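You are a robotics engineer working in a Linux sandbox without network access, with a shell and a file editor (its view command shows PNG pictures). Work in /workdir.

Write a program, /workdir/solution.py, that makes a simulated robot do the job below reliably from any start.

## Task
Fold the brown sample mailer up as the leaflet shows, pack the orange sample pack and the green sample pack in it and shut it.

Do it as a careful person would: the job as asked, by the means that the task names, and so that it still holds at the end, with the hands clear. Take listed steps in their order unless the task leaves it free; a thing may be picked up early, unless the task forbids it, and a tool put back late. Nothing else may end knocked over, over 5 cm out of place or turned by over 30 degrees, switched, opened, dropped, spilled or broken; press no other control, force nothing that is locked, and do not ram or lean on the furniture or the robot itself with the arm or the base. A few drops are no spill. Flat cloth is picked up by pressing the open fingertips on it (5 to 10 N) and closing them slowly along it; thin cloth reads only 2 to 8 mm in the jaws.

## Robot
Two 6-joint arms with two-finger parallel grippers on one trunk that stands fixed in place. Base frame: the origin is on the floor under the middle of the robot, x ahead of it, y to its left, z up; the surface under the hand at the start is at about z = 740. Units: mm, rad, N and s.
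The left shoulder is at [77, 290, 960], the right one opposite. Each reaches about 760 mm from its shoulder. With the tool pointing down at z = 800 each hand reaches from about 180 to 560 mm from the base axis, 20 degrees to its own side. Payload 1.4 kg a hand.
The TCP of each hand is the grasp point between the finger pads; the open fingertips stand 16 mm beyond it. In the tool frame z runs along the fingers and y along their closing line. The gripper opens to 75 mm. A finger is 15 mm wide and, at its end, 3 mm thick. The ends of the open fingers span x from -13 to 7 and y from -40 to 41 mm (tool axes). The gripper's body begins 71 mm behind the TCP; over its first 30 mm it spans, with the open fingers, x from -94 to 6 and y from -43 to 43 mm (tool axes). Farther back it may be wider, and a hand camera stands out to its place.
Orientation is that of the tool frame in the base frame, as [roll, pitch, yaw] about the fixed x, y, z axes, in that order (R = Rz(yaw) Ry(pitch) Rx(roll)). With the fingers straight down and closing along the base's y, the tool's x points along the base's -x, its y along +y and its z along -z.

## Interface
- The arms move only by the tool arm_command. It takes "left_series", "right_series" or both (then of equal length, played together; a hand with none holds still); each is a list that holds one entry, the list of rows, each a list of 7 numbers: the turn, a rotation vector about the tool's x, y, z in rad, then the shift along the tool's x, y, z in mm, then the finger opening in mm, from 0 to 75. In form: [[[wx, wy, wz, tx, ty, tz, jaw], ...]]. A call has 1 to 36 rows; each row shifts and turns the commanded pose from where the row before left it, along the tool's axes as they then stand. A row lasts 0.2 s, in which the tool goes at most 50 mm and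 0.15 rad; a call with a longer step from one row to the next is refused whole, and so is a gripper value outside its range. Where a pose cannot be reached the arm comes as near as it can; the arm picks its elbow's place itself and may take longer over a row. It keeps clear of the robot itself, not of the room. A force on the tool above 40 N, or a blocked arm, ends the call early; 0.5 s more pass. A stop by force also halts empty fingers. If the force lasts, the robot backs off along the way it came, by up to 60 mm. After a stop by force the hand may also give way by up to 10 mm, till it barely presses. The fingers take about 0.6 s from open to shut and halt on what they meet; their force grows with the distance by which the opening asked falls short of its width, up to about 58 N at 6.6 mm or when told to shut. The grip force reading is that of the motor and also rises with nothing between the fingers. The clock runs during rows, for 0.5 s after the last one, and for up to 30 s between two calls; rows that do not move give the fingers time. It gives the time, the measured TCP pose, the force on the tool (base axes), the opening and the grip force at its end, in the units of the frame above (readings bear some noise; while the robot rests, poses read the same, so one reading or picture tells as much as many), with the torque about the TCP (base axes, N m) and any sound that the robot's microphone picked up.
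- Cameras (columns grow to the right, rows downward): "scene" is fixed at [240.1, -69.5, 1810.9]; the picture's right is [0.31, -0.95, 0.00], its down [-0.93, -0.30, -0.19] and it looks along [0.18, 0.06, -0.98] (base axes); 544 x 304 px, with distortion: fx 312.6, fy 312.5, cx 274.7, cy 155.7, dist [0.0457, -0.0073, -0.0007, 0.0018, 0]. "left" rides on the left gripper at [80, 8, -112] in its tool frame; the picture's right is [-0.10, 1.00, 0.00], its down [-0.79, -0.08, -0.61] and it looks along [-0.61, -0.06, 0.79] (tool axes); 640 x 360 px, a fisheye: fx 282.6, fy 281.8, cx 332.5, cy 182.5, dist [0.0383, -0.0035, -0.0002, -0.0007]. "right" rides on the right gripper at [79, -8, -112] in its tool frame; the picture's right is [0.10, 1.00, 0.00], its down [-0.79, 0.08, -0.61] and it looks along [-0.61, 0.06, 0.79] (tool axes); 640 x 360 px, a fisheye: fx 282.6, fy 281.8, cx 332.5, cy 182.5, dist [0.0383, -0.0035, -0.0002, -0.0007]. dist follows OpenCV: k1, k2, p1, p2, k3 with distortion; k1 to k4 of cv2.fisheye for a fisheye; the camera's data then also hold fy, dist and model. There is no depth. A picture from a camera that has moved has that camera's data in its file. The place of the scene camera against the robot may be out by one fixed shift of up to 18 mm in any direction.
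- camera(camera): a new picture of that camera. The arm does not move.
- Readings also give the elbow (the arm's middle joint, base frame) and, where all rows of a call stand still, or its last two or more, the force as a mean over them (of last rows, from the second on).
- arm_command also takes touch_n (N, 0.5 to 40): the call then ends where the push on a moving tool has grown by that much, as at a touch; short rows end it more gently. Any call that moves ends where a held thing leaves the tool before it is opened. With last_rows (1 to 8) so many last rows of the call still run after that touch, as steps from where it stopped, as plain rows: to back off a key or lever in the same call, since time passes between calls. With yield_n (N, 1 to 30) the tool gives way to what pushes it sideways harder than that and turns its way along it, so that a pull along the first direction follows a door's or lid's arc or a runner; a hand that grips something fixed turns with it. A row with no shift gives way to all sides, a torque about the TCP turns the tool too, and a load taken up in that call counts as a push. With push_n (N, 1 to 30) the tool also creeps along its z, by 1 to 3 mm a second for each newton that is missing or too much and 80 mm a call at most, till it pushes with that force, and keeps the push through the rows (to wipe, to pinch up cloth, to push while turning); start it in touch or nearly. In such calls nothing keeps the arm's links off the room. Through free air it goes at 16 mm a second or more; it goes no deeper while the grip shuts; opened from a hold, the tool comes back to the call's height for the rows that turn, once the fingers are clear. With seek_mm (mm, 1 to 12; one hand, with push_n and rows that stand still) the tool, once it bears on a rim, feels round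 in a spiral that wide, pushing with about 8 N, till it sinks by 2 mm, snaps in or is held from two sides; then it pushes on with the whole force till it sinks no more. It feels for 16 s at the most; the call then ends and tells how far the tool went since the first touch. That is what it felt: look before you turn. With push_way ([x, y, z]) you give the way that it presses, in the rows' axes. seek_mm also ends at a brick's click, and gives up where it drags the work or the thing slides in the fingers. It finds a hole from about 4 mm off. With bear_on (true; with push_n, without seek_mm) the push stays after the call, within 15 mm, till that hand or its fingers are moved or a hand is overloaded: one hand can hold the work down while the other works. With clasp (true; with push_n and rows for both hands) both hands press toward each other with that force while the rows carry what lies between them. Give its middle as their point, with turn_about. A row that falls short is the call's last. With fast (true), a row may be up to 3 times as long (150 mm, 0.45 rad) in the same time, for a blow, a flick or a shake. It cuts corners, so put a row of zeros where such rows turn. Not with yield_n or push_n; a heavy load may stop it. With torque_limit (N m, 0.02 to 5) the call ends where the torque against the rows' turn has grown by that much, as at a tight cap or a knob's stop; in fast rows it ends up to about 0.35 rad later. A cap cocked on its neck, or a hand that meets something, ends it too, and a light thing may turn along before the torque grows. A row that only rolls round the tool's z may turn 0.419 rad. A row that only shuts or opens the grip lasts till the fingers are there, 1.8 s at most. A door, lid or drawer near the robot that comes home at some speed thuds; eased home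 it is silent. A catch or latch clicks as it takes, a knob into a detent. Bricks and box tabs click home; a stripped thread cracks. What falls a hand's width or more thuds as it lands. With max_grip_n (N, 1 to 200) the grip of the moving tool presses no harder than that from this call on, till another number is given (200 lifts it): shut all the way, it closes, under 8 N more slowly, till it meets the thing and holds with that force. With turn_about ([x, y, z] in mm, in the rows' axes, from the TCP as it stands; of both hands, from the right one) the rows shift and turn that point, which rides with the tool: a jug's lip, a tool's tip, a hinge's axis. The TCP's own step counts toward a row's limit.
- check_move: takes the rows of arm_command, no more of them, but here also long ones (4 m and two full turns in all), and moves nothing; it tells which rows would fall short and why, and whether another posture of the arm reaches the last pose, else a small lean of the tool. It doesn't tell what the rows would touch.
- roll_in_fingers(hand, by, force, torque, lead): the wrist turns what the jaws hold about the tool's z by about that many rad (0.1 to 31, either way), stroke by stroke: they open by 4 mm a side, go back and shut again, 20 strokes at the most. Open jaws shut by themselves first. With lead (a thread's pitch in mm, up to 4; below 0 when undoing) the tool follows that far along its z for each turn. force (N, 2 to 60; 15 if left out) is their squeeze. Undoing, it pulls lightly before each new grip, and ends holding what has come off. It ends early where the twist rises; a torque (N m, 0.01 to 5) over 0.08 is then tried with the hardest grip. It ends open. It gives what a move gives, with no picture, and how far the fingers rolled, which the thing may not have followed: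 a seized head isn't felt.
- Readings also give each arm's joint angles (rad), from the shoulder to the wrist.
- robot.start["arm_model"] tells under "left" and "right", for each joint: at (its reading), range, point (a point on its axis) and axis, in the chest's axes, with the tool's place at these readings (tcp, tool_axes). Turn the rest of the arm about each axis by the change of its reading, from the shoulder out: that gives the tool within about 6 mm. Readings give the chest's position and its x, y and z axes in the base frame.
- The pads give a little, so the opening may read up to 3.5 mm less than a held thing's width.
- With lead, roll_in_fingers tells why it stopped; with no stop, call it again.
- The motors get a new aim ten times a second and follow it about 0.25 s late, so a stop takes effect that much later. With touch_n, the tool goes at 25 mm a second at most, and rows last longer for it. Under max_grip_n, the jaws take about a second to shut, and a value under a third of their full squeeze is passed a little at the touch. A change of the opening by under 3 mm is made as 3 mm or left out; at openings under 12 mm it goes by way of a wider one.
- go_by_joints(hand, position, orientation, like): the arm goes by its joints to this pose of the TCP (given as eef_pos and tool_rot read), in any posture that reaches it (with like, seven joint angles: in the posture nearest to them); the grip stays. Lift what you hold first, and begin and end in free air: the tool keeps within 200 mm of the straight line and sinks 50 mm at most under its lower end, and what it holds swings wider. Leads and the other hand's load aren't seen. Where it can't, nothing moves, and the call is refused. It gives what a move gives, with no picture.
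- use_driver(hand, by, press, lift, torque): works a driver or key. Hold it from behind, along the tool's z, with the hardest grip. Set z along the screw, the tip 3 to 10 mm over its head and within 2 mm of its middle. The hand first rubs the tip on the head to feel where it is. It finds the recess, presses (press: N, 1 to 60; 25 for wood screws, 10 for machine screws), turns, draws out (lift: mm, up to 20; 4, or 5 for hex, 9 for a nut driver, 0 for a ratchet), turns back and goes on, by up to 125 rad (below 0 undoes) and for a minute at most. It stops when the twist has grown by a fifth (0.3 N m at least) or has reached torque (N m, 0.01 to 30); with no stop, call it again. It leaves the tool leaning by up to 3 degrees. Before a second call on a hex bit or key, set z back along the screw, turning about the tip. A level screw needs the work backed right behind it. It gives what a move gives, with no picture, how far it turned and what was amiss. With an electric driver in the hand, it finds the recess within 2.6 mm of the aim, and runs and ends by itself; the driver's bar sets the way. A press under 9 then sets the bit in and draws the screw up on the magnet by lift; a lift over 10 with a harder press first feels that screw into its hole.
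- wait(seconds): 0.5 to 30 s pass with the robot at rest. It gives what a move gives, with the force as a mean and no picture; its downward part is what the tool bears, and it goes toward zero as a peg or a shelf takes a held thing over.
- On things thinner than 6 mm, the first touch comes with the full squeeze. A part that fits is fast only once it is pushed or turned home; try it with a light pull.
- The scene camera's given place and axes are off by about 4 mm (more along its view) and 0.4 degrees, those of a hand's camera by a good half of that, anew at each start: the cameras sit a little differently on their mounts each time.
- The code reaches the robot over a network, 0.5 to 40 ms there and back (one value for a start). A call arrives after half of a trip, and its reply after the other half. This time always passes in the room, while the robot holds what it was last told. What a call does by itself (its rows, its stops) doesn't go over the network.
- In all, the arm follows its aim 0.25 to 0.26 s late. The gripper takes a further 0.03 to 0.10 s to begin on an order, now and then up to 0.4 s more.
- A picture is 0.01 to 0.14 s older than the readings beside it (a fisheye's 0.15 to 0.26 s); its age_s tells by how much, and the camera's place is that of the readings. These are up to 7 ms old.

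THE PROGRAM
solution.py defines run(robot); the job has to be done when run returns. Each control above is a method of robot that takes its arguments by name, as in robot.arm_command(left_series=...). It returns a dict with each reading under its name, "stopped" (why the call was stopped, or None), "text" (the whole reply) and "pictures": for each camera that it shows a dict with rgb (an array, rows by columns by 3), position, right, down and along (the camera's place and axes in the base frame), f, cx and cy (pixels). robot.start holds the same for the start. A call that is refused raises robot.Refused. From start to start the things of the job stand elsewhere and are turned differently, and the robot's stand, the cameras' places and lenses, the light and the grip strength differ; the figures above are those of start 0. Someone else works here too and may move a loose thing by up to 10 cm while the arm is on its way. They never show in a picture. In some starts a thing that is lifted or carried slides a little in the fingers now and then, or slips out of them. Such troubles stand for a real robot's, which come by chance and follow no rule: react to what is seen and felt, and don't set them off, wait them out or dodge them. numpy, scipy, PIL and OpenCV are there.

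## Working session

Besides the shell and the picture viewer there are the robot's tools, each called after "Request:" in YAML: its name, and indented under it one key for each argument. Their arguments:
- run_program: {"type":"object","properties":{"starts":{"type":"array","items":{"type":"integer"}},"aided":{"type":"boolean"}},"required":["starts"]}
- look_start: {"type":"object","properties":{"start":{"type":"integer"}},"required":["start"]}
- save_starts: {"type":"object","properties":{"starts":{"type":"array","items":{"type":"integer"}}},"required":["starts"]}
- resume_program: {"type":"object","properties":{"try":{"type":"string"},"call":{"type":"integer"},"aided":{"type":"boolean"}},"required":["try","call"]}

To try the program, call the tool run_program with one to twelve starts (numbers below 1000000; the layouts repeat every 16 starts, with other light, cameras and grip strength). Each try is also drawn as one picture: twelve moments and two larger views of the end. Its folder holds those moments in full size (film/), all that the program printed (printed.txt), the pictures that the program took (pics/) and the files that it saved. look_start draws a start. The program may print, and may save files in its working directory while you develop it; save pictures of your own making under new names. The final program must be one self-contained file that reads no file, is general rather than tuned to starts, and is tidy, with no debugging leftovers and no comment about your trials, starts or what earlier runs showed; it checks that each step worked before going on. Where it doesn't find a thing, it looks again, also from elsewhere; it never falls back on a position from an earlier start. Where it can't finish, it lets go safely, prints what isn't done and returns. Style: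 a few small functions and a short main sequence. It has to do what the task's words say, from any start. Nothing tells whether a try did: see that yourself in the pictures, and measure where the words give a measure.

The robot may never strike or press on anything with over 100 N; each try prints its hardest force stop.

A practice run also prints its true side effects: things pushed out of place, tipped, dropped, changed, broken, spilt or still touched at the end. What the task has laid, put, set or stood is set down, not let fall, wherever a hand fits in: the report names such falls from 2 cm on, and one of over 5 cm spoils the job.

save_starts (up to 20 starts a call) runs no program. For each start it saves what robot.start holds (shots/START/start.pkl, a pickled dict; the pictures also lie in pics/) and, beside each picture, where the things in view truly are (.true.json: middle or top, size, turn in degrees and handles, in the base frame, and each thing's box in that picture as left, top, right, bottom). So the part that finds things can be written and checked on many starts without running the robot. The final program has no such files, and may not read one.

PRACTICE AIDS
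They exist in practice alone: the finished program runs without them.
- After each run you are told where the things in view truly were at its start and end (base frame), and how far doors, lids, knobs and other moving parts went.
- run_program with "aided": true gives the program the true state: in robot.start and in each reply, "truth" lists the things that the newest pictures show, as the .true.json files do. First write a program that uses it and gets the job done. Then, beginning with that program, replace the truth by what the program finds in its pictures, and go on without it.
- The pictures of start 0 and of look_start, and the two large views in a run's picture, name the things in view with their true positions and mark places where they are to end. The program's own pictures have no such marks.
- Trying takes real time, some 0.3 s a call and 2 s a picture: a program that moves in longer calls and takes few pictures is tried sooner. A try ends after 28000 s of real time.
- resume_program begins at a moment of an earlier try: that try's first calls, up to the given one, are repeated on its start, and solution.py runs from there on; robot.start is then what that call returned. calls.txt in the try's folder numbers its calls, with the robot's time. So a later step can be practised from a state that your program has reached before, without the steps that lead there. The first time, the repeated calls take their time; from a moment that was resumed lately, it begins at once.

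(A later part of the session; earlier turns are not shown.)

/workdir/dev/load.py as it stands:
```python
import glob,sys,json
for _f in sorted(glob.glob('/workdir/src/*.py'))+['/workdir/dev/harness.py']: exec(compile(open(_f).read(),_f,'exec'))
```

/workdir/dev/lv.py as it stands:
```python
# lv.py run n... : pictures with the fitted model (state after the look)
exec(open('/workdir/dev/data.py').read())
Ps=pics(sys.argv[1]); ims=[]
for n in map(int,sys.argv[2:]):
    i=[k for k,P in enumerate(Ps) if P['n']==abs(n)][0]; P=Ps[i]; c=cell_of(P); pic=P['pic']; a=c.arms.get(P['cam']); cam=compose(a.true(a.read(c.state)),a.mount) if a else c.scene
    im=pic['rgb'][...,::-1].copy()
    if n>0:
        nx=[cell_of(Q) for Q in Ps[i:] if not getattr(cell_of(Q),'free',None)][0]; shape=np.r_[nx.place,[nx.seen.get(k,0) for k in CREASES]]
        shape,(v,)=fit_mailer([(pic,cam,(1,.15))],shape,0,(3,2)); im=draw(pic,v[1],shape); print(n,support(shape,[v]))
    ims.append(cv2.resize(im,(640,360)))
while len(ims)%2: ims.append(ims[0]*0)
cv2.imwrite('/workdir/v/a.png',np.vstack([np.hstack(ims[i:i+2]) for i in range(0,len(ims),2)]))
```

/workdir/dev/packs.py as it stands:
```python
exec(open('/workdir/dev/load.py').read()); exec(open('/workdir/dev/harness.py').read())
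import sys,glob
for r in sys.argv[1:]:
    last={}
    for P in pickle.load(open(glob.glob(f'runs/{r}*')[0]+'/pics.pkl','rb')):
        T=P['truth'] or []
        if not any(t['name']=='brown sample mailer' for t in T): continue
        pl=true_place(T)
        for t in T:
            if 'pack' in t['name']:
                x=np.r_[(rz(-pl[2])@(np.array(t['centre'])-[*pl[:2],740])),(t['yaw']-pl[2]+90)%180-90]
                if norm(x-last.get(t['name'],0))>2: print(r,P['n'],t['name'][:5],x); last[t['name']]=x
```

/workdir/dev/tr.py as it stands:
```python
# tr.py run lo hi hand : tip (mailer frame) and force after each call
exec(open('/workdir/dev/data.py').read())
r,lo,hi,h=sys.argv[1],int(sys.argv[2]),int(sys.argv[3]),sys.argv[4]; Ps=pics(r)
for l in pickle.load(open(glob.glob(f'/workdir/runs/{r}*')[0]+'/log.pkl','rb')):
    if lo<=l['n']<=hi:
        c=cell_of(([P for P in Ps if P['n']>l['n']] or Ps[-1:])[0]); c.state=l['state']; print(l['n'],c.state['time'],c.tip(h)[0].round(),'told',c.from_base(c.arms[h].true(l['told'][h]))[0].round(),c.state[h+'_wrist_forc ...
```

Request:
run_program:
  starts: [1,2,3,4]
  aided: true

```text
start 1: the program ran to its end; ended at 1033 s after 712 calls; force stops 0; side effects: none; picture: runs/112_start1/film.png
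truly, at the start (base frame, mm): brown sample mailer middle [429.0, 80.0, 741.0], turned -55.0 degrees; orange sample pack middle [452.0, 429.0, 749.0], turned 130.0 degrees; brown sample mailer inside top [432.0, 82.0, 743.0], turned -55.0 degrees; green sample pack middle [472.0, -198.0, 749.0], turned 24.0 degrees; brown sample mailer left outer wall middle [355.0, 187.0, 741.0], turned to 0.0 degrees (shut 90.0, open 0.0); brown sample mailer left wall top middle [335.0, 215.0, 741.0], turned to 0.0 degrees (shut 90.0, open 0.0); brown sample mailer left inner wall middle [315.0, 244.0, 741.0], turned to 0.0 degrees (shut 90.0, open 0.0); brown sample mailer left front ear middle [284.0, 128.0, 741.0], turned to -0.0 degrees (shut 90.0, open 0.0); brown sample mailer left back ear middle [434.0, 233.0, 741.0], turned to 0.0 degrees (shut 90.0, open 0.0); brown sample mailer front wall middle [352.0, 27.0, 741.0], turned to 0.0 degrees (shut 90.0, open 0.0); brown sample mailer back wall middle [505.0, 133.0, 741.0], turned to -0.0 degrees (shut 90.0, open 0.0); brown sample mailer left lid wing middle [518.0, 276.0, 741.0], turned to 0.0 degrees (shut 90.0, open 0.0); brown sample mailer lid middle [580.0, 185.0, 741.0], turned to 0.0 degrees (shut 90.0, open 0.0); brown sample mailer right outer wall middle [503.0, -27.0, 741.0], turned to 0.0 degrees (shut 90.0, open 0.0); brown sample mailer right front ear middle [423.0, -73.0, 741.0], turned to -0.0 degrees (shut 90.0, open 0.0); brown sample mailer right back ear middle [574.0, 32.0, 741.0], turned to 0.0 degrees (shut 90.0, open 0.0)
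truly, at the end (base frame, mm): brown sample mailer left wall top middle [409.0, 109.0, 805.0], turned to 87.4 degrees (shut 90.0, open 0.0); brown sample mailer right wall top middle [412.0, -81.0, 805.0], turned to 88.9 degrees (shut 90.0, open 0.0); brown sample mailer left outer wall middle [409.0, 112.0, 773.0], turned to 89.6 degrees (shut 90.0, open 0.0); brown sample mailer left lid wing middle [410.0, 100.0, 779.0], turned to 91.4 degrees (shut 90.0, open 0.0); brown sample mailer left inner wall middle [409.0, 105.0, 774.0], turned to 91.9 degrees (shut 90.0, open 0.0); brown sample mailer right outer wall middle [412.0, -85.0, 773.0], turned to 89.6 degrees (shut 90.0, open 0.0); brown sample mailer right lid wing middle [412.0, -72.0, 779.0], turned to 91.9 degrees (shut 90.0, open 0.0); brown sample mailer right inner wall middle [412.0, -78.0, 774.0], turned to 90.4 degrees (shut 90.0, open 0.0); brown sample mailer lid middle [411.0, 14.0, 802.0], turned to 91.4 degrees (shut 90.0, open 0.0); brown sample mailer back wall middle [472.0, 15.0, 773.0], turned to 90.8 degrees (shut 90.0, open 0.0); brown sample mailer front wall middle [349.0, 13.0, 773.0], turned to 89.5 degrees (shut 90.0, open 0.0)
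truly, parts that move: brown sample mailer left outer wall turns from 90 (shut) to 0 (open) degrees: 0 at the start, -0.1 to 90.5 on the way, 89.6 at the end; brown sample mailer left wall top turns from 90 (shut) to 0 (open) degrees: 0 at the start, -0.6 to 90.7 on the way, 87.4 at the end; brown sample mailer left inner wall turns from 90 (shut) to 0 (open) degrees: 0 at the start, 0 to 130.2 on the way, 91.9 at the end; brown sample mailer left front ear turns from 90 (shut) to 0 (open) degrees: -0 at the start, -54 to 156.4 on the way, 89.5 at the end; brown sample mailer left back ear turns from 90 (shut) to 0 (open) degrees: 0 at the start, -78 to 155.1 on the way, 89.6 at the end; brown sample mailer front wall turns from 90 (shut) to 0 (open) degrees: 0 at the start, 0 to 153.6 on the way, 89.5 at the end; brown sample mailer back wall turns from 90 (shut) to 0 (open) degrees: -0 at the start, -0.7 to 161.1 on the way, 90.8 at the end; brown sample mailer left lid wing turns from 90 (shut) to 0 (open) degrees: 0 at the start, -0.9 to 158.7 on the way, 91.4 at the end
0| lid=91 Lw=91 Rw=91 T=88
SCAN left wing 88.0 63.0
711 LOOK [396.  10.   0.] moved [13.  7.  1.] s752 err[ 0.3 -0.1  0.6] F=90 B=91 lid=85(91) T=89 Lw=63(91) Rw=89
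712 after home: lid=91 Lw=91 Rw=91

start 2: the program ran to its end; ended at 747 s after 409 calls; force stops 0; side effects: sample mailer is still touched; picture: runs/112_start2/film.png
truly, at the start (base frame, mm): brown sample mailer middle [274.0, -6.0, 741.0], turned -81.0 degrees; orange sample pack middle [301.0, 367.0, 749.0], turned -69.0 degrees; brown sample mailer inside top [278.0, -5.0, 743.0], turned -81.0 degrees; green sample pack middle [369.0, -250.0, 749.0], turned -146.0 degrees; brown sample mailer left wall top middle [249.0, 157.0, 741.0], turned to 0.0 degrees (shut 90.0, open 0.0); brown sample mailer right outer wall middle [294.0, -135.0, 741.0], turned to 0.0 degrees (shut 90.0, open 0.0); brown sample mailer left inner wall middle [244.0, 191.0, 741.0], turned to 0.0 degrees (shut 90.0, open 0.0); brown sample mailer left outer wall middle [254.0, 122.0, 741.0], turned to 0.0 degrees (shut 90.0, open 0.0); brown sample mailer left back ear middle [346.0, 129.0, 741.0], turned to 0.0 degrees (shut 90.0, open 0.0); brown sample mailer right wall top middle [299.0, -169.0, 741.0], turned to 0.0 degrees (shut 90.0, open 0.0); brown sample mailer right back ear middle [383.0, -113.0, 741.0], turned to 0.0 degrees (shut 90.0, open 0.0); brown sample mailer right inner wall middle [304.0, -203.0, 741.0], turned to 0.0 degrees (shut 90.0, open 0.0); brown sample mailer right front ear middle [202.0, -141.0, 741.0], turned to -0.0 degrees (shut 90.0, open 0.0); brown sample mailer left front ear middle [165.0, 101.0, 741.0], turned to -0.0 degrees (shut 90.0, open 0.0); brown sample mailer back wall middle [366.0, 8.0, 741.0], turned to -0.0 degrees (shut 90.0, open 0.0); brown sample mailer left lid wing middle [440.0, 131.0, 741.0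], turned to 0.0 degrees (shut 90.0, open 0.0)
truly, at the end (base frame, mm): brown sample mailer middle [384.0, 5.0, 741.0], turned -88.0 degrees; orange sample pack middle [361.0, 438.0, 749.0], turned -180.0 degrees; brown sample mailer inside top [388.0, 5.0, 743.0], turned -88.0 degrees; green sample pack middle [406.0, -382.0, 749.0], turned -180.0 degrees; brown sample mailer right front ear middle [354.0, -90.0, 771.0], turned to 92.9 degrees (shut 90.0, open 0.0); brown sample mailer front wall middle [323.0, 3.0, 773.0], turned to 90.6 degrees (shut 90.0, open 0.0); brown sample mailer right outer wall middle [388.0, -125.0, 742.0], turned to 0.1 degrees (shut 90.0, open 0.0); brown sample mailer back wall middle [478.0, 7.0, 742.0], turned to 0.0 degrees (shut 90.0, open 0.0); brown sample mailer left inner wall middle [379.0, 202.0, 750.0], turned to 17.0 degrees (shut 90.0, open 0.0); brown sample mailer left wall top middle [380.0, 169.0, 742.0], turned to -0.7 degrees (shut 90.0, open 0.0); brown sample mailer right wall top middle [389.0, -160.0, 742.0], turned to -0.6 degrees (shut 90.0, open 0.0); brown sample mailer right back ear middle [480.0, -115.0, 742.0], turned to 0.0 degrees (shut 90.0, open 0.0); brown sample mailer left front ear middle [348.0, 98.0, 771.0], turned to 91.0 degrees (shut 90.0, open 0.0); brown sample mailer left outer wall middle [381.0, 135.0, 742.0], turned to 0.1 degrees (shut 90.0, open 0.0); brown sample mailer right inner wall middle [390.0, -193.0, 749.0], turned to 15.1 degrees (shut 90.0, open 0.0); brown sample mailer left back ear middle [473.0, 130.0, 742.0], turned to 0.0 degrees (shut 90.0, open 0.0)
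truly, parts that move: brown sample mailer left wall top turns from 90 (shut) to 0 (open) degrees: 0 at the start, -0.7 to 11.4 on the way, -0.7 at the end; brown sample mailer right outer wall turns from 90 (shut) to 0 (open) degrees: 0 at the start, -0.1 to 0.3 on the way, 0.1 at the end; brown sample mailer left inner wall turns from 90 (shut) to 0 (open) degrees: 0 at the start, 0 to 44.3 on the way, 17 at the end; brown sample mailer left outer wall turns from 90 (shut) to 0 (open) degrees: 0 at the start, -0.1 to 0.2 on the way, 0.1 at the end; brown sample mailer left back ear turns from 90 (shut) to 0 (open) degrees: 0 at the start, 0 to 0 on the way, 0 at the end; brown sample mailer right wall top turns from 90 (shut) to 0 (open) degrees: 0 at the start, -0.6 to 11.2 on the way, -0.6 at the end; brown sample mailer right back ear turns from 90 (shut) to 0 (open) degrees: 0 at the start, 0 to 0 on the way, 0 at the end; brown sample mailer right inner wall turns from 90 (shut) to 0 (open) degrees: 0 at the start, -0.1 to 42.5 on the way, 15.1 at the end
e=92
Traceback (most recent call last):
  File "solution.py", line 715, in run_stages_
  File "<string>", line 1, in <module>
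  File "solution.py", line 950, in true_up
<run_path>.Failed: not square

start 3: the program ran to its end; ended at 958 s after 639 calls; force stops 1, the hardest at 44 N; side effects: sample mailer lid is still touched; sample mailer flap is still touched; sample mailer front is still touched; picture: runs/112_start3/film.png
truly, at the start (base frame, mm): brown sample mailer middle [327.0, 114.0, 741.0], turned -60.0 degrees; orange sample pack middle [319.0, 405.0, 749.0], turned -79.0 degrees; brown sample mailer inside top [330.0, 116.0, 743.0], turned -60.0 degrees; green sample pack middle [425.0, -227.0, 749.0], turned 4.0 degrees; brown sample mailer left back ear middle [344.0, 266.0, 741.0], turned to 0.0 degrees (shut 90.0, open 0.0); brown sample mailer left wall top middle [244.0, 257.0, 741.0], turned to 0.0 degrees (shut 90.0, open 0.0); brown sample mailer left inner wall middle [227.0, 286.0, 741.0], turned to 0.0 degrees (shut 90.0, open 0.0); brown sample mailer left outer wall middle [261.0, 227.0, 741.0], turned to 0.0 degrees (shut 90.0, open 0.0); brown sample mailer right front ear middle [309.0, -38.0, 741.0], turned to -0.0 degrees (shut 90.0, open 0.0); brown sample mailer left lid wing middle [431.0, 303.0, 741.0], turned to 0.0 degrees (shut 90.0, open 0.0); brown sample mailer front wall middle [247.0, 68.0, 741.0], turned to 0.0 degrees (shut 90.0, open 0.0); brown sample mailer right outer wall middle [392.0, 2.0, 741.0], turned to 0.0 degrees (shut 90.0, open 0.0); brown sample mailer right wall top middle [410.0, -28.0, 741.0], turned to 0.0 degrees (shut 90.0, open 0.0); brown sample mailer back wall middle [407.0, 161.0, 741.0], turned to -0.0 degrees (shut 90.0, open 0.0); brown sample mailer left front ear middle [186.0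, 174.0, 741.0], turned to -0.0 degrees (shut 90.0, open 0.0); brown sample mailer right inner wall middle [427.0, -58.0, 741.0], turned to 0.0 degrees (shut 90.0, open 0.0)
truly, at the end (base frame, mm): brown sample mailer middle [352.0, 33.0, 795.0], turned -90.0 degrees; orange sample pack middle [381.0, 40.0, 767.0], turned 90.0 degrees; green sample pack middle [358.0, 30.0, 807.0], turned 90.0 degrees; brown sample mailer tuck flap middle [403.0, 33.0, 849.0], turned to 172.0 degrees (shut 90.0, open 0.0); brown sample mailer front wall middle [351.0, 33.0, 864.0], turned to 91.2 degrees (shut 90.0, open 0.0); brown sample mailer lid middle [418.0, 33.0, 820.0], turned to 88.8 degrees (shut 90.0, open 0.0); brown sample mailer right lid wing middle [395.0, -53.0, 813.0], turned to 91.3 degrees (shut 90.0, open 0.0); brown sample mailer right wall top middle [408.0, -62.0, 824.0], turned to 88.9 degrees (shut 90.0, open 0.0); brown sample mailer right outer wall middle [380.0, -65.0, 810.0], turned to 89.5 degrees (shut 90.0, open 0.0); brown sample mailer left wall top middle [408.0, 128.0, 825.0], turned to 87.3 degrees (shut 90.0, open 0.0); brown sample mailer back wall middle [410.0, 33.0, 752.0], turned to 84.2 degrees (shut 90.0, open 0.0); brown sample mailer left lid wing middle [396.0, 119.0, 813.0], turned to 94.0 degrees (shut 90.0, open 0.0); brown sample mailer left outer wall middle [380.0, 132.0, 810.0], turned to 89.6 degrees (shut 90.0, open 0.0); brown sample mailer left inner wall middle [381.0, 125.0, 810.0], turned to 92.1 degrees (shut 90.0, open 0.0); brown sample mailer left back ear middle [398.0, 128.0, 778.0], turned to 89.5 degrees (shut 90.0, open 0.0); mailer leaflet middle [812.0, -6.0, 873.0], turned -101.0 degrees
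truly, parts that move: brown sample mailer left back ear turns from 90 (shut) to 0 (open) degrees: 0 at the start, -78.1 to 155.3 on the way, 89.5 at the end; brown sample mailer left wall top turns from 90 (shut) to 0 (open) degrees: 0 at the start, -0.7 to 90.4 on the way, 87.3 at the end; brown sample mailer left inner wall turns from 90 (shut) to 0 (open) degrees: 0 at the start, -0.2 to 126.6 on the way, 92.1 at the end; brown sample mailer left outer wall turns from 90 (shut) to 0 (open) degrees: 0 at the start, -0.1 to 90.4 on the way, 89.6 at the end; brown sample mailer right front ear turns from 90 (shut) to 0 (open) degrees: -0 at the start, -51.9 to 160 on the way, 89.6 at the end; brown sample mailer left lid wing turns from 90 (shut) to 0 (open) degrees: 0 at the start, 0 to 157.7 on the way, 94 at the end; brown sample mailer front wall turns from 90 (shut) to 0 (open) degrees: 0 at the start, 0 to 152.9 on the way, 91.2 at the end; brown sample mailer right outer wall turns from 90 (shut) to 0 (open) degrees: 0 at the start, -0.1 to 90.5 on the way, 89.5 at the end
File "solution.py", line 511, in play
<run_path>.Failed: a move was stopped: stopped in row 3 (right hand): the force on the tool passed its limit at 44 N (the readings are from after the stop); the

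start 4: the program ran to its end; ended at 929 s after 630 calls; force stops 0; side effects: none; picture: runs/112_start4/film.png
truly, at the start (base frame, mm): brown sample mailer middle [332.0, -63.0, 741.0], turned -107.0 degrees; orange sample pack middle [383.0, 291.0, 749.0], turned 150.0 degrees; brown sample mailer inside top [335.0, -64.0, 743.0], turned -107.0 degrees; green sample pack middle [399.0, -352.0, 749.0], turned 117.0 degrees; brown sample mailer left front ear middle [281.0, 82.0, 741.0], turned to -0.0 degrees (shut 90.0, open 0.0); brown sample mailer front wall middle [243.0, -35.0, 741.0], turned to 0.0 degrees (shut 90.0, open 0.0); brown sample mailer left outer wall middle [371.0, 61.0, 741.0], turned to 0.0 degrees (shut 90.0, open 0.0); brown sample mailer left wall top middle [381.0, 95.0, 741.0], turned to 0.0 degrees (shut 90.0, open 0.0); brown sample mailer right outer wall middle [293.0, -187.0, 741.0], turned to 0.0 degrees (shut 90.0, open 0.0); brown sample mailer left inner wall middle [391.0, 127.0, 741.0], turned to 0.0 degrees (shut 90.0, open 0.0); brown sample mailer right wall top middle [282.0, -220.0, 741.0], turned to 0.0 degrees (shut 90.0, open 0.0); brown sample mailer right front ear middle [207.0, -152.0, 741.0], turned to -0.0 degrees (shut 90.0, open 0.0); brown sample mailer right inner wall middle [272.0, -253.0, 741.0], turned to 0.0 degrees (shut 90.0, open 0.0); brown sample mailer right back ear middle [382.0, -207.0, 741.0], turned to 0.0 degrees (shut 90.0, open 0.0); brown sample mailer back wall middle [421.0, -91.0, 741.0], turned to -0.0 degrees (shut 90.0, open 0.0); brown sample mailer left back ear middle [456.0, 27.0, 741.0], turned to 0.0 degrees (shut 90.0, open 0.0)
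truly, at the end (base frame, mm): brown sample mailer left wall top middle [398.0, 123.0, 805.0], turned to 88.3 degrees (shut 90.0, open 0.0); brown sample mailer left lid wing middle [397.0, 113.0, 789.0], turned to 94.1 degrees (shut 90.0, open 0.0); brown sample mailer left outer wall middle [398.0, 126.0, 773.0], turned to 89.6 degrees (shut 90.0, open 0.0); brown sample mailer right wall top middle [406.0, -67.0, 805.0], turned to 88.7 degrees (shut 90.0, open 0.0); brown sample mailer right lid wing middle [404.0, -59.0, 789.0], turned to 89.8 degrees (shut 90.0, open 0.0); brown sample mailer right outer wall middle [406.0, -71.0, 773.0], turned to 89.6 degrees (shut 90.0, open 0.0); brown sample mailer lid middle [405.0, 28.0, 812.0], turned to 83.7 degrees (shut 90.0, open 0.0); brown sample mailer tuck flap middle [344.0, 26.0, 791.0], turned to 94.8 degrees (shut 90.0, open 0.0); brown sample mailer back wall middle [464.0, 30.0, 773.0], turned to 89.4 degrees (shut 90.0, open 0.0); brown sample mailer front wall middle [340.0, 25.0, 773.0], turned to 89.5 degrees (shut 90.0, open 0.0)
truly, parts that move: brown sample mailer left front ear turns from 90 (shut) to 0 (open) degrees: -0 at the start, -55.9 to 157.3 on the way, 89.5 at the end; brown sample mailer front wall turns from 90 (shut) to 0 (open) degrees: 0 at the start, 0 to 154.1 on the way, 89.5 at the end; brown sample mailer left outer wall turns from 90 (shut) to 0 (open) degrees: 0 at the start, -0.1 to 90.5 on the way, 89.6 at the end; brown sample mailer left wall top turns from 90 (shut) to 0 (open) degrees: 0 at the start, -0.3 to 91.4 on the way, 88.3 at the end; brown sample mailer right outer wall turns from 90 (shut) to 0 (open) degrees: 0 at the start, -0.1 to 90.5 on the way, 89.6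 at the end; brown sample mailer left inner wall turns from 90 (shut) to 0 (open) degrees: 0 at the start, 0 to 130.8 on the way, 91 at the end; brown sample mailer right wall top turns from 90 (shut) to 0 (open) degrees: 0 at the start, -0.9 to 90.7 on the way, 88.7 at the end; brown sample mailer right front ear turns from 90 (shut) to 0 (open) degrees: -0 at the start, -55.9 to 158.5 on the way, 89.5 at the end
box [17.8 15.3 1.3] z0 t0| lid=84 Lw=94 Rw=89 T=93
629 LOOK [401.  22.   1.] moved [18. 15.  1.] s744 err[-0.5  0.3  0.3] F=90 B=90 lid=83 T=92 Lw=85(94) Rw=90
630 after home: lid=83 Lw=94 Rw=89 T=94
```

```bash
cd /workdir; python3 dev/p.py 112_start2 front0 back2 | cut -c1-150; python3 dev/p.py 112_start1 back1 back1 | cut -c1-150; for r in 112_start1 112_start3 112_start4 108_start6; do python3 dev/p.py $r shut home | sed -E 's/ (Lt|Li|Lo|Ro|Rt|Ri|LFe|RFe|LBe|RBe)=[0-9]+//g' | cut -c1-130; done
```

```text
# 112_start2
192 edge: R[-88 34 2] e[-1 0 -1] f[-3 -3 1] g75/0 Li=17 Ri=15
193 down: R[-95 29 -5] e[-9 -6 -8] f[3 2 26] g74/0
194 shut: R[-97 29 -6] e[-9 -6 -8] f[1 0 27] g70/10
196 half: R[-88 30 12] e[-2 -5 -7] f[2 2 28] g68/11 F=27
198 rolled: R[-82 32 20] e[-1 -3 -9] f[2 0 25] g59/16 F=46
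206 LOOK [384 4 2] s759 F=20 Li=16 Ri=15
208 seesaw: R[-74 -23 8] e[-6 -8 -6] f[-2 -3 29] g74/0 z3 t2| F=2
212 deep: L[192 68 65] e[-2 -1 -2] f[4 -1 -3] g26/0 z3 t2|
215 held: R[-54 -26 -3] e[-13 -11 -8] f[2 -3 28] g20/0 |[-2 -1 0]| F=9
218 top: L[77 67 141] e[0 -1 0] f[0 0 1] g13/0 |[-2 -1 0]|
220 grip: L[76 67 141] e[0 -1 0] f[-3 1 -1] g0/11 |[-2 -1 0]|
88:-25/6 98:-15/4 108:-13/3 118:-14/3 128:-13/3 138:-12/3 148:-11/3 158:-9/3 164:-8/3
231 over: L[7 72 88] e[-7 4 -7] f[0 0 2] g0/10 |[-2 -1 0]|
234 dwelt: L[10 71 87] e[-4 3 -7] f[0 0 0] g0/10 |[-2 -1 0]|
238 out: L[88 178 143] e[-1 0 -1] f[4 1 -2] g60/0 |[-2 -1 0]|
# 112_start1
243 seesaw: R[-74 -26 8] e[-6 -11 -6] f[-2 -4 29] g74/0 |[-2 -2 1] z10 t9| Li=18 Ri=18 F=9
247 deep: L[192 67 64] e[-3 -1 -3] f[6 -2 -4] g26/0 |[-3 -2 1] z15 t14| F=13
250 held: R[-55 -29 -4] e[-13 -14 -9] f[2 -1 28] g20/0 |[-5 -2 1]| F=10 B=17 lid=7 Lw=8
253 top: L[80 68 142] e[3 0 2] f[0 -1 1] g14/1 |[-5 -2 1]| B=74 Lw=1
255 grip: L[77 68 142] e[1 0 1] f[5 1 5] g2/57 |[-5 -2 1]| B=73 lid=14
# 112_start1
666 LOOK [382 3 -1] moved [6 4 0] s770 F=90 B=89 T=59 Lw=94 Rw=92
669 ready: Lw=91 Rw=92 T=59
673 on: lid=4 T=79
675 100: R[29 -5 174] e[0 0 0] f[-4 -1 1] g43/0 |[2 3 0]| lid=12
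677 110: R[6 -6 163] e[-4 -2 0] f[4 2 1] g46/0 |[2 2 0]| lid=23
679 120: R[-11 -6 149] e[-5 -1 -1] f[4 1 2] g49/1 |[2 2 0]| lid=32 T=83
681 130: R[-22 -6 136] e[-4 -1 -1] f[3 1 1] g49/1 |[2 3 1]| lid=41
685 block: |[-4 3 1]| lid=38 T=95
687 140: R[-33 -7 109] e[-12 -2 -8] f[0 0 3] g37/1 |[-4 3 1]| lid=56 T=113
689 150: R[-34 -6 95] e[-8 -2 -7] f[-3 -2 4] g38/2 |[-2 3 1]| lid=63 T=118
691 157: R[-34 -5 90] e[-4 0 -4] f[-6 -5 5] g36/3 |[-2 4 1]| lid=66 T=122
693 165: R[-34 -2 85] e[1 3 1] f[-6 -4 5] g38/4 |[-2 5 1]| lid=70
695 172: R[-36 -1 81] e[3 4 4] f[-10 -6 10] g39/10 |[0 6 1]| lid=74 T=118
697 178: R[-30 1 79] e[10 6 8] f[-10 -8 16] g40/19 |[0 7 0] z7 t6| lid=84 T=111
702 off: R[-40 1 83] e[2 1 -1] f[-4 -2 2] |[16 10 1]| T=95
704 5: R[-44 -5 62] e[-2 -5 -7] f[-1 0 6] |[14 7 2]| lid=91 T=88
706 10: R[-45 -5 61] e[-3 -5 -8] f[2 0 15] |[14 7 2]|
SCAN left wing 88 63
711 LOOK [396 10 0] moved [13 7 1] s752 err[0 0 1] lid=85(91) T=89 Lw=63(91) Rw=89
# 112_start3
SCAN left wing 93 119
SCAN right wing 90 105
600 LOOK [379 1 0] moved [5 2 1] s504 F=90 B=90 T=58 Lw=107(94) Rw=103(92)
603 ready: Lw=94 Rw=91 T=58
607 on: lid=3 T=76
609 100: R[30 -4 175] e[2 1 2] f[-6 -2 -1] g43/0 |[2 3 0]| lid=13
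611 110: R[5 -6 165] e[-5 0 2] f[5 1 2] g46/0 |[2 3 0]| lid=22
613 120: R[-12 -5 151] e[-6 0 1] f[3 2 1] g49/0 |[2 3 0]| lid=32 T=80
615 130: R[-22 -6 137] e[-4 0 0] f[3 1 2] g52/0 |[2 3 0]| lid=40 T=83
619 block: |[-7 3 0]| lid=36 T=96
621 140: R[-33 -7 111] e[-13 -2 -6] f[-1 1 2] g38/2 |[-8 3 0]| lid=53 T=118
623 150: R[-36 -6 97] e[-9 -1 -5] f[-4 -2 5] g38/2 |[-6 4 0]| lid=61 T=121
625 157: R[-32 -3 95] e[-1 2 1] f[-5 -4 5] g35/3 |[-6 5 0]| T=131
627 165: R[-32 -1 89] e[4 4 5] f[-4 -2 5] g36/3 |[-5 5 -1]| lid=65
629 172: R[-27 4 90] e[12 9 13] f[-8 -7 12] g37/11 |[-2 9 -2]|
631 178: R[-20 10 90] e[20 15 19] f[-7 -7 16] g39/14 |[0 13 -2] z10 t9| lid=74 T=128
636 off: R[6 21 108] e[48 21 25] f[3 -2 12] g20/41 |[-2 27 -2] z39 t39| lid=84 T=152
638 5: R[6 24 98] e[48 24 29] f[0 -5 37] g5/58 |[-34 32 -1] z54 t62| B=84 lid=89 T=172
[call 639 stopped: stopped in row 3 (right hand): the force on the tool passed it]
<run_path>.Failed: a move was stopped: stopped in row 3 (right hand): the force on the tool passed its limit at 44 N (the readings
# 112_start4
584 LOOK [382 7 0] moved [7 5 1] s782 F=90 B=89(90) T=58 Lw=94 Rw=89
587 ready: Lw=94 Rw=90 T=58
591 on: |[1 2 0]| lid=5 T=79
593 100: R[31 -5 174] e[2 0 1] f[-2 -1 1] g43/0 |[2 4 0]| lid=13
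595 110: R[6 -6 163] e[-4 -1 0] f[5 2 2] g46/0 |[2 4 0]| lid=23
597 120: R[-10 -7 149] e[-4 -2 -1] f[4 2 2] g49/1 |[2 4 0]| lid=33 T=82
599 130: R[-21 -7 135] e[-2 -2 -2] f[3 1 2] g49/1 |[3 4 0]| lid=41 T=85
603 block: |[-4 4 1]| lid=38 T=96
605 140: R[-32 -9 108] e[-12 -4 -9] f[-2 0 2] g38/1 |[-6 4 1]| lid=56 T=117
607 150: R[-36 -8 93] e[-9 -3 -8] f[-3 -2 5] g38/2 |[-4 4 1]| lid=64
609 157: R[-34 -6 90] e[-4 -1 -4] f[-5 -3 7] g35/3 |[-3 6 1]| T=123
611 165: R[-34 -3 84] e[2 2 0] f[-6 -4 5] g38/3 |[-2 8 1]| lid=70
613 172: R[-34 0 82] e[5 4 4] f[-8 -6 10] g39/10 |[0 10 0]| lid=74 T=119
615 178: R[-27 1 80] e[13 6 9] f[-10 -9 17] g40/19 |[1 11 0] z9 t8| lid=84 T=112
620 off: R[-38 0 83] e[4 0 -1] f[-4 -3 2] |[18 15 1]| T=95
622 5: R[-41 -1 73] e[1 -1 4] f[-3 -6 28] |[18 15 1]|
624 10: R[-42 -3 71] e[0 -3 1] f[-4 -8 31] |[18 15 1]|
629 LOOK [401 22 1] moved [18 15 1] s744 lid=83 T=92 Lw=85(94)
# 108_start6
591 LOOK [382 10 0] moved [6 5 1] s653 F=89 B=90 T=57 Lw=95 Rw=87
594 ready: Lw=93 Rw=90 T=57
598 on: |[1 1 1]| lid=6 T=78
600 100: R[29 -4 175] e[1 1 1] f[-6 -2 0] g43/0 |[2 3 1]| lid=13
602 110: R[5 -6 163] e[-5 -1 1] f[5 1 2] g46/1 |[2 3 1]| lid=23 T=81
604 120: R[-11 -6 150] e[-5 -1 -1] f[3 1 1] g49/0 |[2 3 1]| lid=32
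606 130: R[-22 -6 137] e[-4 -1 0] f[3 1 2] g49/1 |[2 3 1]| lid=41 T=84
610 block: |[-4 3 1]| lid=37 T=95
612 140: R[-33 -7 110] e[-13 -2 -7] f[-2 0 2] g38/1 |[-4 3 1]| lid=56 T=112
614 150: R[-37 -6 94] e[-10 -1 -7] f[-4 -2 5] g38/2 |[-3 4 1]| lid=64
616 157: R[-35 -4 91] e[-5 1 -3] f[-6 -4 4] g36/3 |[-1 5 1]| T=117
618 165: R[-36 -2 85] e[-1 3 1] f[-5 -3 4] g37/4 |[0 6 1]| lid=71
620 172: R[-38 0 81] e[1 4 4] f[-5 -2 5] g38/5 |[0 7 1]| lid=76 T=112
622 178: R[-39 0 77] e[1 5 6] f[-7 -4 9] g39/13 |[1 9 1]| lid=80 T=102
627 off: R[-40 1 85] e[2 1 1] f[-4 -4 1] |[6 10 1]| T=97
629 5: R[-46 -5 63] e[-4 -5 -6] f[-4 -2 4] |[1 5 1]| lid=91 T=88
631 10: R[-46 -6 61] e[-4 -6 -8] f[0 0 15] |[1 5 1]|
636 LOOK [384 15 0] moved [1 5 1] s695 err[-1 0 1] lid=85(91) T=91 Lw=86(93)
```

```bash
cd /workdir && python3 dev/lv.py 112_start3 -621 -623 -625 -627 -629 -631 && python3 - <<'E'
import pickle,numpy as np
np.set_printoptions(precision=2,suppress=True)
for run,lo,hi in(('112_start3',616,637),):
    for L in pickle.load(open(f'/workdir/runs/{run}/log.pkl','rb')):
        if lo<=L['n']<=hi:
            s=L['state']; print(L['n'],*[(s[h+'_wrist_force'],s[h+'_ft_torque']) for h in('right','left')])
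E
python3 dev/tr.py 112_start3 616 636 left; python3 dev/packs.py 112_start4 | tail -8
```

```text
616 ([2.8, 1.1, 1.9], [0.0, 0.07, 0.04]) ([-2.9, 1.6, 0.8], [-0.02, 0.04, -0.05])
617 ([2.0, -0.4, 1.2], [0.01, 0.02, 0.08]) ([7.1, 0.2, -0.1], [-0.03, 0.09, -0.06])
620 ([-0.6, 0.6, 1.7], [-0.09, 0.18, 0.02]) ([4.8, -1.1, -0.9], [-0.05, 0.06, -0.04])
622 ([-3.5, -2.1, 4.7], [-0.01, 0.16, 0.06]) ([5.4, -0.9, -0.5], [-0.01, 0.1, -0.04])
624 ([-5.3, -4.2, 4.7], [-0.03, -0.15, 0.01]) ([5.3, -0.9, -1.1], [-0.05, 0.11, -0.05])
626 ([-3.6, -2.3, 4.6], [0.0, -0.24, 0.0]) ([3.8, 0.0, -1.3], [-0.03, 0.03, -0.03])
628 ([-8.5, -7.0, 12.3], [-0.02, -0.84, -0.26]) ([4.5, 0.1, -0.1], [-0.07, 0.13, -0.08])
630 ([-7.3, -7.0, 16.0], [0.09, -1.17, -0.37]) ([7.0, 2.6, -0.1], [-0.1, 0.08, -0.11])
633 ([-1.1, -2.9, 11.9], [0.09, -0.66, -0.11]) ([-6.3, 1.8, 0.7], [0.05, 0.0, 0.04])
634 ([-1.5, -2.2, 11.4], [0.09, -0.73, -0.12]) ([5.2, -0.6, -0.9], [0.0, 0.0, 0.01])
635 ([3.0, -2.0, 11.7], [-0.08, -0.96, -0.1]) ([0.7, 0.2, -1.3], [-0.07, -0.04, 0.03])
637 ([0.4, -5.4, 36.7], [-0.66, 0.37, 0.2]) ([0.1, -0.1, -1.4], [-0.05, 0.0, 0.04])
616 938.0 [102. -10.  40.] told [107.  -8.  38.] [-2.9, 1.6, 0.8] 0.0 
617 939.6 [58. -6. 38.] told [53. -7. 40.] [7.1, 0.2, -0.1] 0.0 
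620 941.6 [57. -7. 38.] told [53. -7. 40.] [4.8, -1.1, -0.9] 0.0 
622 943.0 [59. -7. 38.] told [53. -7. 40.] [5.4, -0.9, -0.5] 0.0 
624 944.5 [60. -7. 38.] told [53. -7. 40.] [5.3, -0.9, -1.1] 0.0 
626 945.9 [60. -7. 38.] told [53. -7. 40.] [3.8, 0.0, -1.3] 0.0 
628 947.1 [64. -7. 37.] told [53. -7. 40.] [4.5, 0.1, -0.1] 0.0 
630 948.6 [76. -5. 36.] told [53. -7. 40.] [7.0, 2.6, -0.1] 0.0 
633 950.8 [81. -7. 40.] told [79. -7. 38.] [-6.3, 1.8, 0.7] 0.0 
634 953.9 [ 67. 191. 124.] told [ 67. 192. 125.] [5.2, -0.6, -0.9] 0.0 
635 955.7 [ 65. 192. 125.] told [ 67. 192. 125.] [0.7, 0.2, -1.3] 0.0 
112_start4 576 green [-28.3  -5.8  12.   89.8]
112_start4 591 green [-28.1  -5.5  12.  -90. ]
112_start4 593 green [-28.3  -6.   12.   89.8]
112_start4 613 green [-26.9  -6.9  13.   88.8]
112_start4 615 orang [ 34.1   5.3  16.  -89.1]
112_start4 615 green [-25.1  -6.5  24.   88.9]
112_start4 620 orang [29.4  4.1 12.  89.7]
112_start4 620 green [-34.   -6.4  12.   88.7]
```

View /workdir/v/a.png

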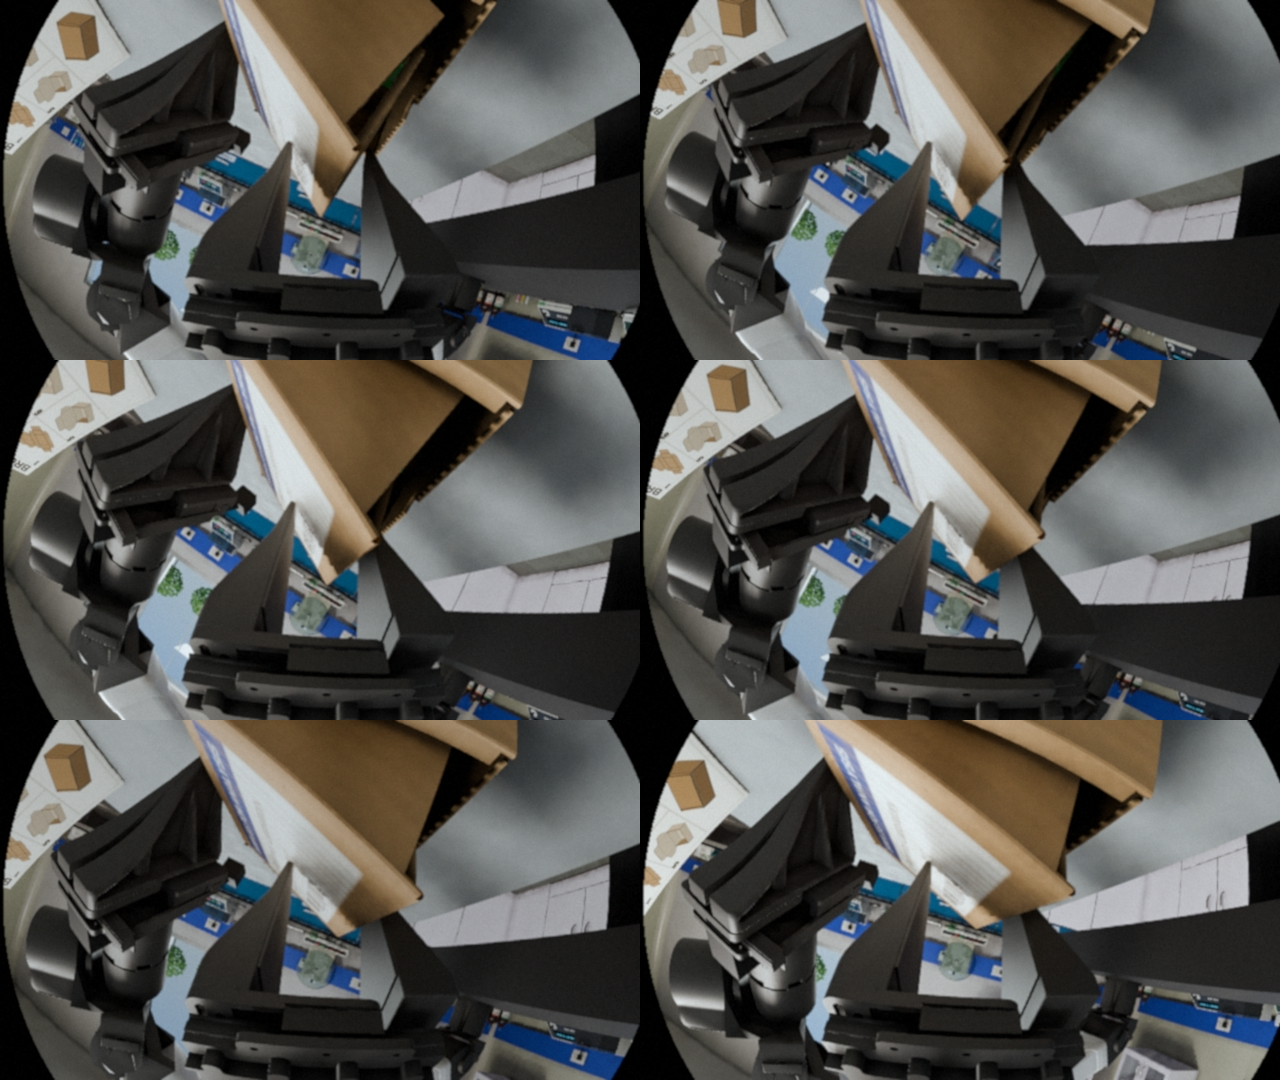

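```bash
cd /workdir && for r in 112_start1 112_start3 112_start4 108_start6; do python3 dev/p.py $r packs packs 'down|^\[|around' | sed -E 's/ (Lt|Li|Lo|Ro|Rt|Ri|LFe|RFe|LBe|RBe|F|B|lid)=-?[0-9]+//g' | cut -c1-130; python3 dev/packs.py $r | awk '$2>440' | grep -v '\[ *-\?[0-9.]* *-\?[34][0-9][0-9]' | head -9 | cut -d' ' -f2-; done
```

```text
# 112_start1
533 around: L[-17 436 7] e[0 1 -1] f[1 2 -2] g75/0
544 down: L[29 -1 22] e[2 -1 5] f[-4 2 13] g0/0 |[5 -4 1]|
[28 -10 88]
563 around: R[7 -380 8] e[0 -1 0] f[-3 0 1] g75/0
572 down: R[-33 -2 17] e[-6 -2 1] f[-1 -2 3] g44/11
[-14 -2 90]
539 orang [13.6  9.5 81.  89.1]
544 orang [29.4  6.4 12.  87.9]
549 orang [19.4  4.8 12.  89.4]
569 green [-17.8  -2.8  86.  -89.7]
572 green [-32.8  -6.6  20.   89.3]
577 orang [ 37.5   7.1  12.  -89.8]
577 green [-14.5  -6.1  12.  -89.8]
589 orang [37.7  7.4 13.  89.7]
589 green [-15.2  -6.2  13.   89.7]
# 112_start3
469 around: L[-9 443 8] e[1 1 0] f[-3 -1 1] g75/0
478 down: L[27 2 15] e[0 2 -2] f[0 0 1] g44/11
[28 -2 89]
497 around: R[6 -381 8] e[-1 0 0] f[-3 0 1] g75/0 |[0 -1 -1]|
506 down: R[-29 -1 17] e[-2 -1 1] f[0 0 4] g44/11 |[0 -1 -1]|
[-12 0 89]
475 orang [16.5 10.7 82.  89.9]
478 orang [26.4  7.5 18.  89.9]
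483 orang [29.6  6.  12.  90. ]
487 orang [ 29.6   5.9  12.  -89.9]
491 orang [29.6  6.  12.  90. ]
493 orang [ 30.1   5.5  12.  -90. ]
503 orang [29.6  6.  12.  90. ]
503 green [-18.5  -2.2  84.   90. ]
506 green [-28.6  -5.   19.   90. ]
# 112_start4
453 around: L[-32 438 7] e[-2 0 0] f[3 1 -2] g75/0
462 down: L[25 2 14] e[-2 2 -2] f[-1 0 4] g44/10
[28 -2 89]
481 around: R[18 -383 8] e[0 0 0] f[-3 1 2] g75/0
490 down: R[-29 -1 16] e[-2 -1 0] f[0 -2 4] g44/11
[-14 1 89]
459 orang [14.3  6.5 82.  89.9]
462 orang [24.3  4.4 18.  89.9]
467 orang [ 26.8   3.8  12.  -90. ]
487 green [-19.2  -4.2  84.  -90. ]
490 green [-28.2  -7.2  18.  -90. ]
495 orang [ 37.5   6.1  12.  -89.8]
495 green [-15.5  -5.1  12.   89.2]
509 orang [37.4  5.6 12.  89.9]
523 orang [ 37.4   5.3  13.  -89.6]
# 108_start6
455 around: L[-26 433 8] e[1 0 0] f[3 2 -2] g75/0
464 down: L[25 1 15] e[-2 1 -2] f[-2 0 4] g44/11 |[-1 0 1]|
[27 -3 90]
487 around: R[34 -383 7] e[-1 -1 0] f[1 0 1] g75/0
496 down: R[-32 -1 16] e[-5 -1 0] f[0 -1 2] g44/11
[-16 2 90]
461 orang [15.4  8.7 82.  89.8]
464 orang [25.2  3.7 18.  89.5]
469 orang [27.5  4.5 12.  89.9]
493 green [-19.5   0.7  84.  -89.1]
496 green [-30.4  -3.5  19.  -89.1]
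501 orang [37.4  6.5 12.  89.9]
501 green [-16.5  -3.3  12.  -89.1]
506 orang [ 37.9   6.7  12.  -90. ]
507 orang [37.4  6.6 12.  89.9]
```

```bash
cd /workdir && python3 dev/packs.py 112_start4 | awk '$2>500 && $3=="green"' | cut -d' ' -f2- | head -12;  python3 dev/p.py 112_start4 tuck bend_wings | sed -E 's/ (Lt|Li|Lo|Ro|Rt|Ri|LFe|RFe|LBe|RBe|F)=-?[0-9]+//g' | cut -c1-150; python3 dev/p.py 112_start3 tuck bend_wings | sed -E 's/ (Lt|Li|Lo|Ro|Rt|Ri|LFe|RFe|LBe|RBe|F)=-?[0-9]+//g' | grep ' z[0-9]' | cut -c1-150;  python3 dev/p.py 112_start1 tuck bend_wings | grep ' z[0-9]' | cut -c1-150; sed -n '/== packs/,/== tuck/p' runs/112_start1/log.txt | cut -c1-110 | sed -n 6,14p
```

```text
543 green [-22.5  -5.4  13.   88.7]
565 green [-24.7  -5.1  13.   89. ]
569 green [-27.8  -5.8  12.   89.6]
575 green [-28.1  -5.5  12.  -90. ]
576 green [-28.3  -5.8  12.   89.8]
591 green [-28.1  -5.5  12.  -90. ]
593 green [-28.3  -6.   12.   89.8]
613 green [-26.9  -6.9  13.   88.8]
615 green [-25.1  -6.5  24.   88.9]
620 green [-34.   -6.4  12.   88.7]
# 112_start4
502 LOOK [392 0 -1] moved [2 0 0] s655 B=89 lid=-42
507 clamped: L[-19 94 34] e[-1 -1 -1] f[-2 2 12] g9/34 lid=-42
509 carried: L[-17 94 36] e[1 -1 1] f[1 -3 -3] g9/35
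512 LOOK [388 6 -2] s429
518 has tuck: R[140 -61 189] e[-4 1 1] f[0 -1 2] g2/21 |[1 0 1]| lid=-37 T=35
521 bent: R[109 -61 157] e[0 1 -2] f[0 -1 3] g2/21 lid=-41 T=118
523 raised: R[-9 -63 184] e[0 -1 -3] f[2 1 0] g2/21 lid=16 T=58
525 open: R[-9 -63 186] e[0 -1 -2] f[-1 -1 2] g56/0 lid=2
527 out: R[22 -171 202] e[6 -1 5] f[1 1 -2] g56/0
529 carried: L[-17 94 36] e[1 0 1] f[1 1 -1] g9/34
533 released: L[-15 222 94] e[-1 2 -1] f[3 -2 -1] g36/0
538 LOOK [375 2 -1] moved [-1 2 0] s821 T=58
543 has wings: L[50 122 126] e[-1 0 0] f[3 1 0] g3/16 R[51 -122 124] e[0 -1 -2] f[4 -2 0] g3/15 |[2 -1 0]| Lw=13 Rw=14
548 bent: |[6 1 0]| Lw=117 Rw=20
553 off: |[4 4 0]| Lw=67
555 pinch: L[52 54 125] e[0 2 -4] f[-5 4 0] g18/1 |[5 -5 3]| Lw=152 Rw=23
557 : |[5 -5 3]|
561 bent: |[7 -1 1]| Lw=156 Rw=118
566 off: |[8 -10 2]| Lw=150 Rw=67
568 pinch: R[54 -55 125] e[2 -3 -4] f[-3 -3 2] g19/1 |[4 2 0]| Lw=157 Rw=152
570 : |[4 2 0]|
573 dwelt: |[4 2 0]|
576 off: |[7 5 1]| Lw=94 Rw=90
579 later: |[7 5 1]|
577 bent: |[5 -2 1] z1 t1| Lw=155 Rw=118
pack [367.  437.9 180. ] 1629
pack [366.  435.8 180. ] 1664
533 around: L[-16.7 435.8 6.9] e[ 0.3 0.6 -0.8] f[ 1 2 -2] g75/0 |box [ 0.3 -0.7 0.5] z0 t0| lid=-42 Lw=1 T=-1
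536 lifted: L[-13.5 437.4 93.9] e[3.4 2.2 1.2] f[ 0 0 -3] g44/12 |box [ 0.3 -0.7 0.5] z0 t0| lid=-42 Lw=1 T=-1
539 over: L[12.1 5. 79.5] e[-7.9 5. -3.9] f[ 4 -2 -1] g44/12 |box [ 0.3 -0.7 0.5] z0 t0| lid=-42 Lw=1
544 down: L[28.6 -0.8 21.6] e[ 1.6 -0.8 5.2] f[-4 2 13] g0/0 |box [ 4.6 -3.9 0.7] z0 t0| lid=-42 Lw=1
pack [414.   -9.5  88. ] 1112
[ 28.3 -10.4  87.6]
555 LOOK [395.  -7.   0.] moved [10. -7. -0.] s664 err[-0.1 -0.4  0.4] F=90 B=88 lid=-43
```

```bash
cd /workdir && for d in $(grep -l "== back1" runs/1*/log.txt); do echo $d $(sed -n '/== front0/,/== back1/p' $d | grep -E "rolled|LOOK" | grep -oE " F=[0-9()]+") '|' $(grep seesaw $d | grep -oE " (t[0-9]+|F=[0-9]+)") '|' $(grep " held" $d | grep -oE " (F|B|lid)=[0-9]+") '|' $(sed -n '/== back2/,/== front1/p' $d | grep -E "^88:" | awk '{print $NF}'); done; cat dev/model.py | head -50
```

```text
runs/102_start10/log.txt | t10 F=9 | F=13 B=18 lid=7 | 164:1/17
runs/108_start0/log.txt F=47 F=21 | t10 F=9 | F=11 B=18 lid=7 | 164:2/18
runs/108_start6/log.txt F=46 F=20 | t9 F=8 | F=12 B=18 lid=7 | 164:1/12
runs/112_start1/log.txt F=46 F=20 | t9 F=9 | F=10 B=17 lid=7 | 164:2/14
runs/112_start2/log.txt F=46 F=20 | t2 F=2 | F=9 | 164:-8/3
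runs/112_start3/log.txt F=47 F=20 | t10 F=9 | F=13 B=18 lid=7 | 164:0/14
runs/112_start4/log.txt F=46 F=19 | t9 F=8 | F=10 B=18 lid=7 | 164:2/14
# ---- offline collision model
CAPS=[(0,1,[0,1,14],[-2,12,-58],4),(0,1,[-5,1,14],[-62,12,-56],4),(0,1,[0,14,-60],[-70,14,-62],10),
   (0,0,[-82,-32,-80],[-82,32,-80],12),(0,0,[-6,-32,-80],[-6,32,-80],12),(0,0,[-82,32,-80],[-6,32,-80],12),(0,0,[-82,-32,-80],[-6,-32,-80],12),
   (0,0,[-44,0,-100],[-44,0,-166],31),(0,0,[84,-8,-118],[84,8,-118],14),(0,0,[-20,0,-125],[80,0,-120],5),
   (1,0,[5.7,-7,6.6],[7,1,-9],43.5),(1,0,[45,0,-6],[72,0,72.5],33),(1,0,[0,0,0],[77,0,0],33),(2,0,[31,0,60],[240,0,67],40)]
ISHAND=np.array([c[0]==0 for c in CAPS for _ in range(1+c[1])])
def arm_caps(side,pose,jaw):
    q=joints_for(side,pose)[0]; _,pts,_=chain(side,q)
    r3 = rz(-side * q[0]) @ ry(q[1]) @ ry(q[2] - 90); F=[pose,(pts[3],r3@ry(q[3])),(pts[2],r3)]
    a=[];b=[];r=[]
    for f,fin,p,q_,rad in CAPS:
        for s in ((1,-1) if fin else (1,)):
            off=np.array([0,s*jaw/2*fin,0]); a.append(F[f][0]+F[f][1]@(np.multiply(p,[1,s,1])+off)); b.append(F[f][0]+F[f][1]@(np.multiply(q_,[1,s,1])+off)); r.append(rad)
    return np.array(a),np.array(b),np.array(r)
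def segd(p,q,r,s):
    d1=q-p;d2=s-r;w=p-r; a=(d1*d1).sum(-1)+1e-9;e=(d2*d2).sum(-1)+1e-9;f=(d2*w).sum(-1);c=(d1*w).sum(-1);b=(d1*d2).sum(-1)
    u=np.clip((b*f-c*e)/(a*e-b*b+1e-6),0,1); t=np.clip((b*u+f)/e,0,1); u=np.clip((b*t-c)/a,0,1)
    return norm(w+d1*u[...,None]-d2*t[...,None],axis=-1)
def arm_gap(pl,jl,pr,jr):
    a,b,r=arm_caps(1,pl,jl); c,d,_=arm_caps(-1,pr,jr)
    D=segd(a[:,None],b[:,None],c[None],d[None])-r[:,None]-r-8*(ISHAND[:,None]^ISHAND[None])
    return D.min()
def body_gap(side,pose,jaw):
    a,b,r=arm_caps(side,pose,jaw); X=np.r_[a,b]; dx=X[:,0]-163; dz=np.maximum(X[:,2]-861,810-X[:,2])
    return (np.hypot(np.maximum(dx,0),np.maximum(dz,0))+np.minimum(np.maximum(dx,dz),0)-np.r_[r,r]).min()-6
def table_gap(side,pose,jaw):
    a,b,r=arm_caps(side,pose,jaw); return (np.minimum(a[:,2],b[:,2])-r)[4:].min()-TABLE
```

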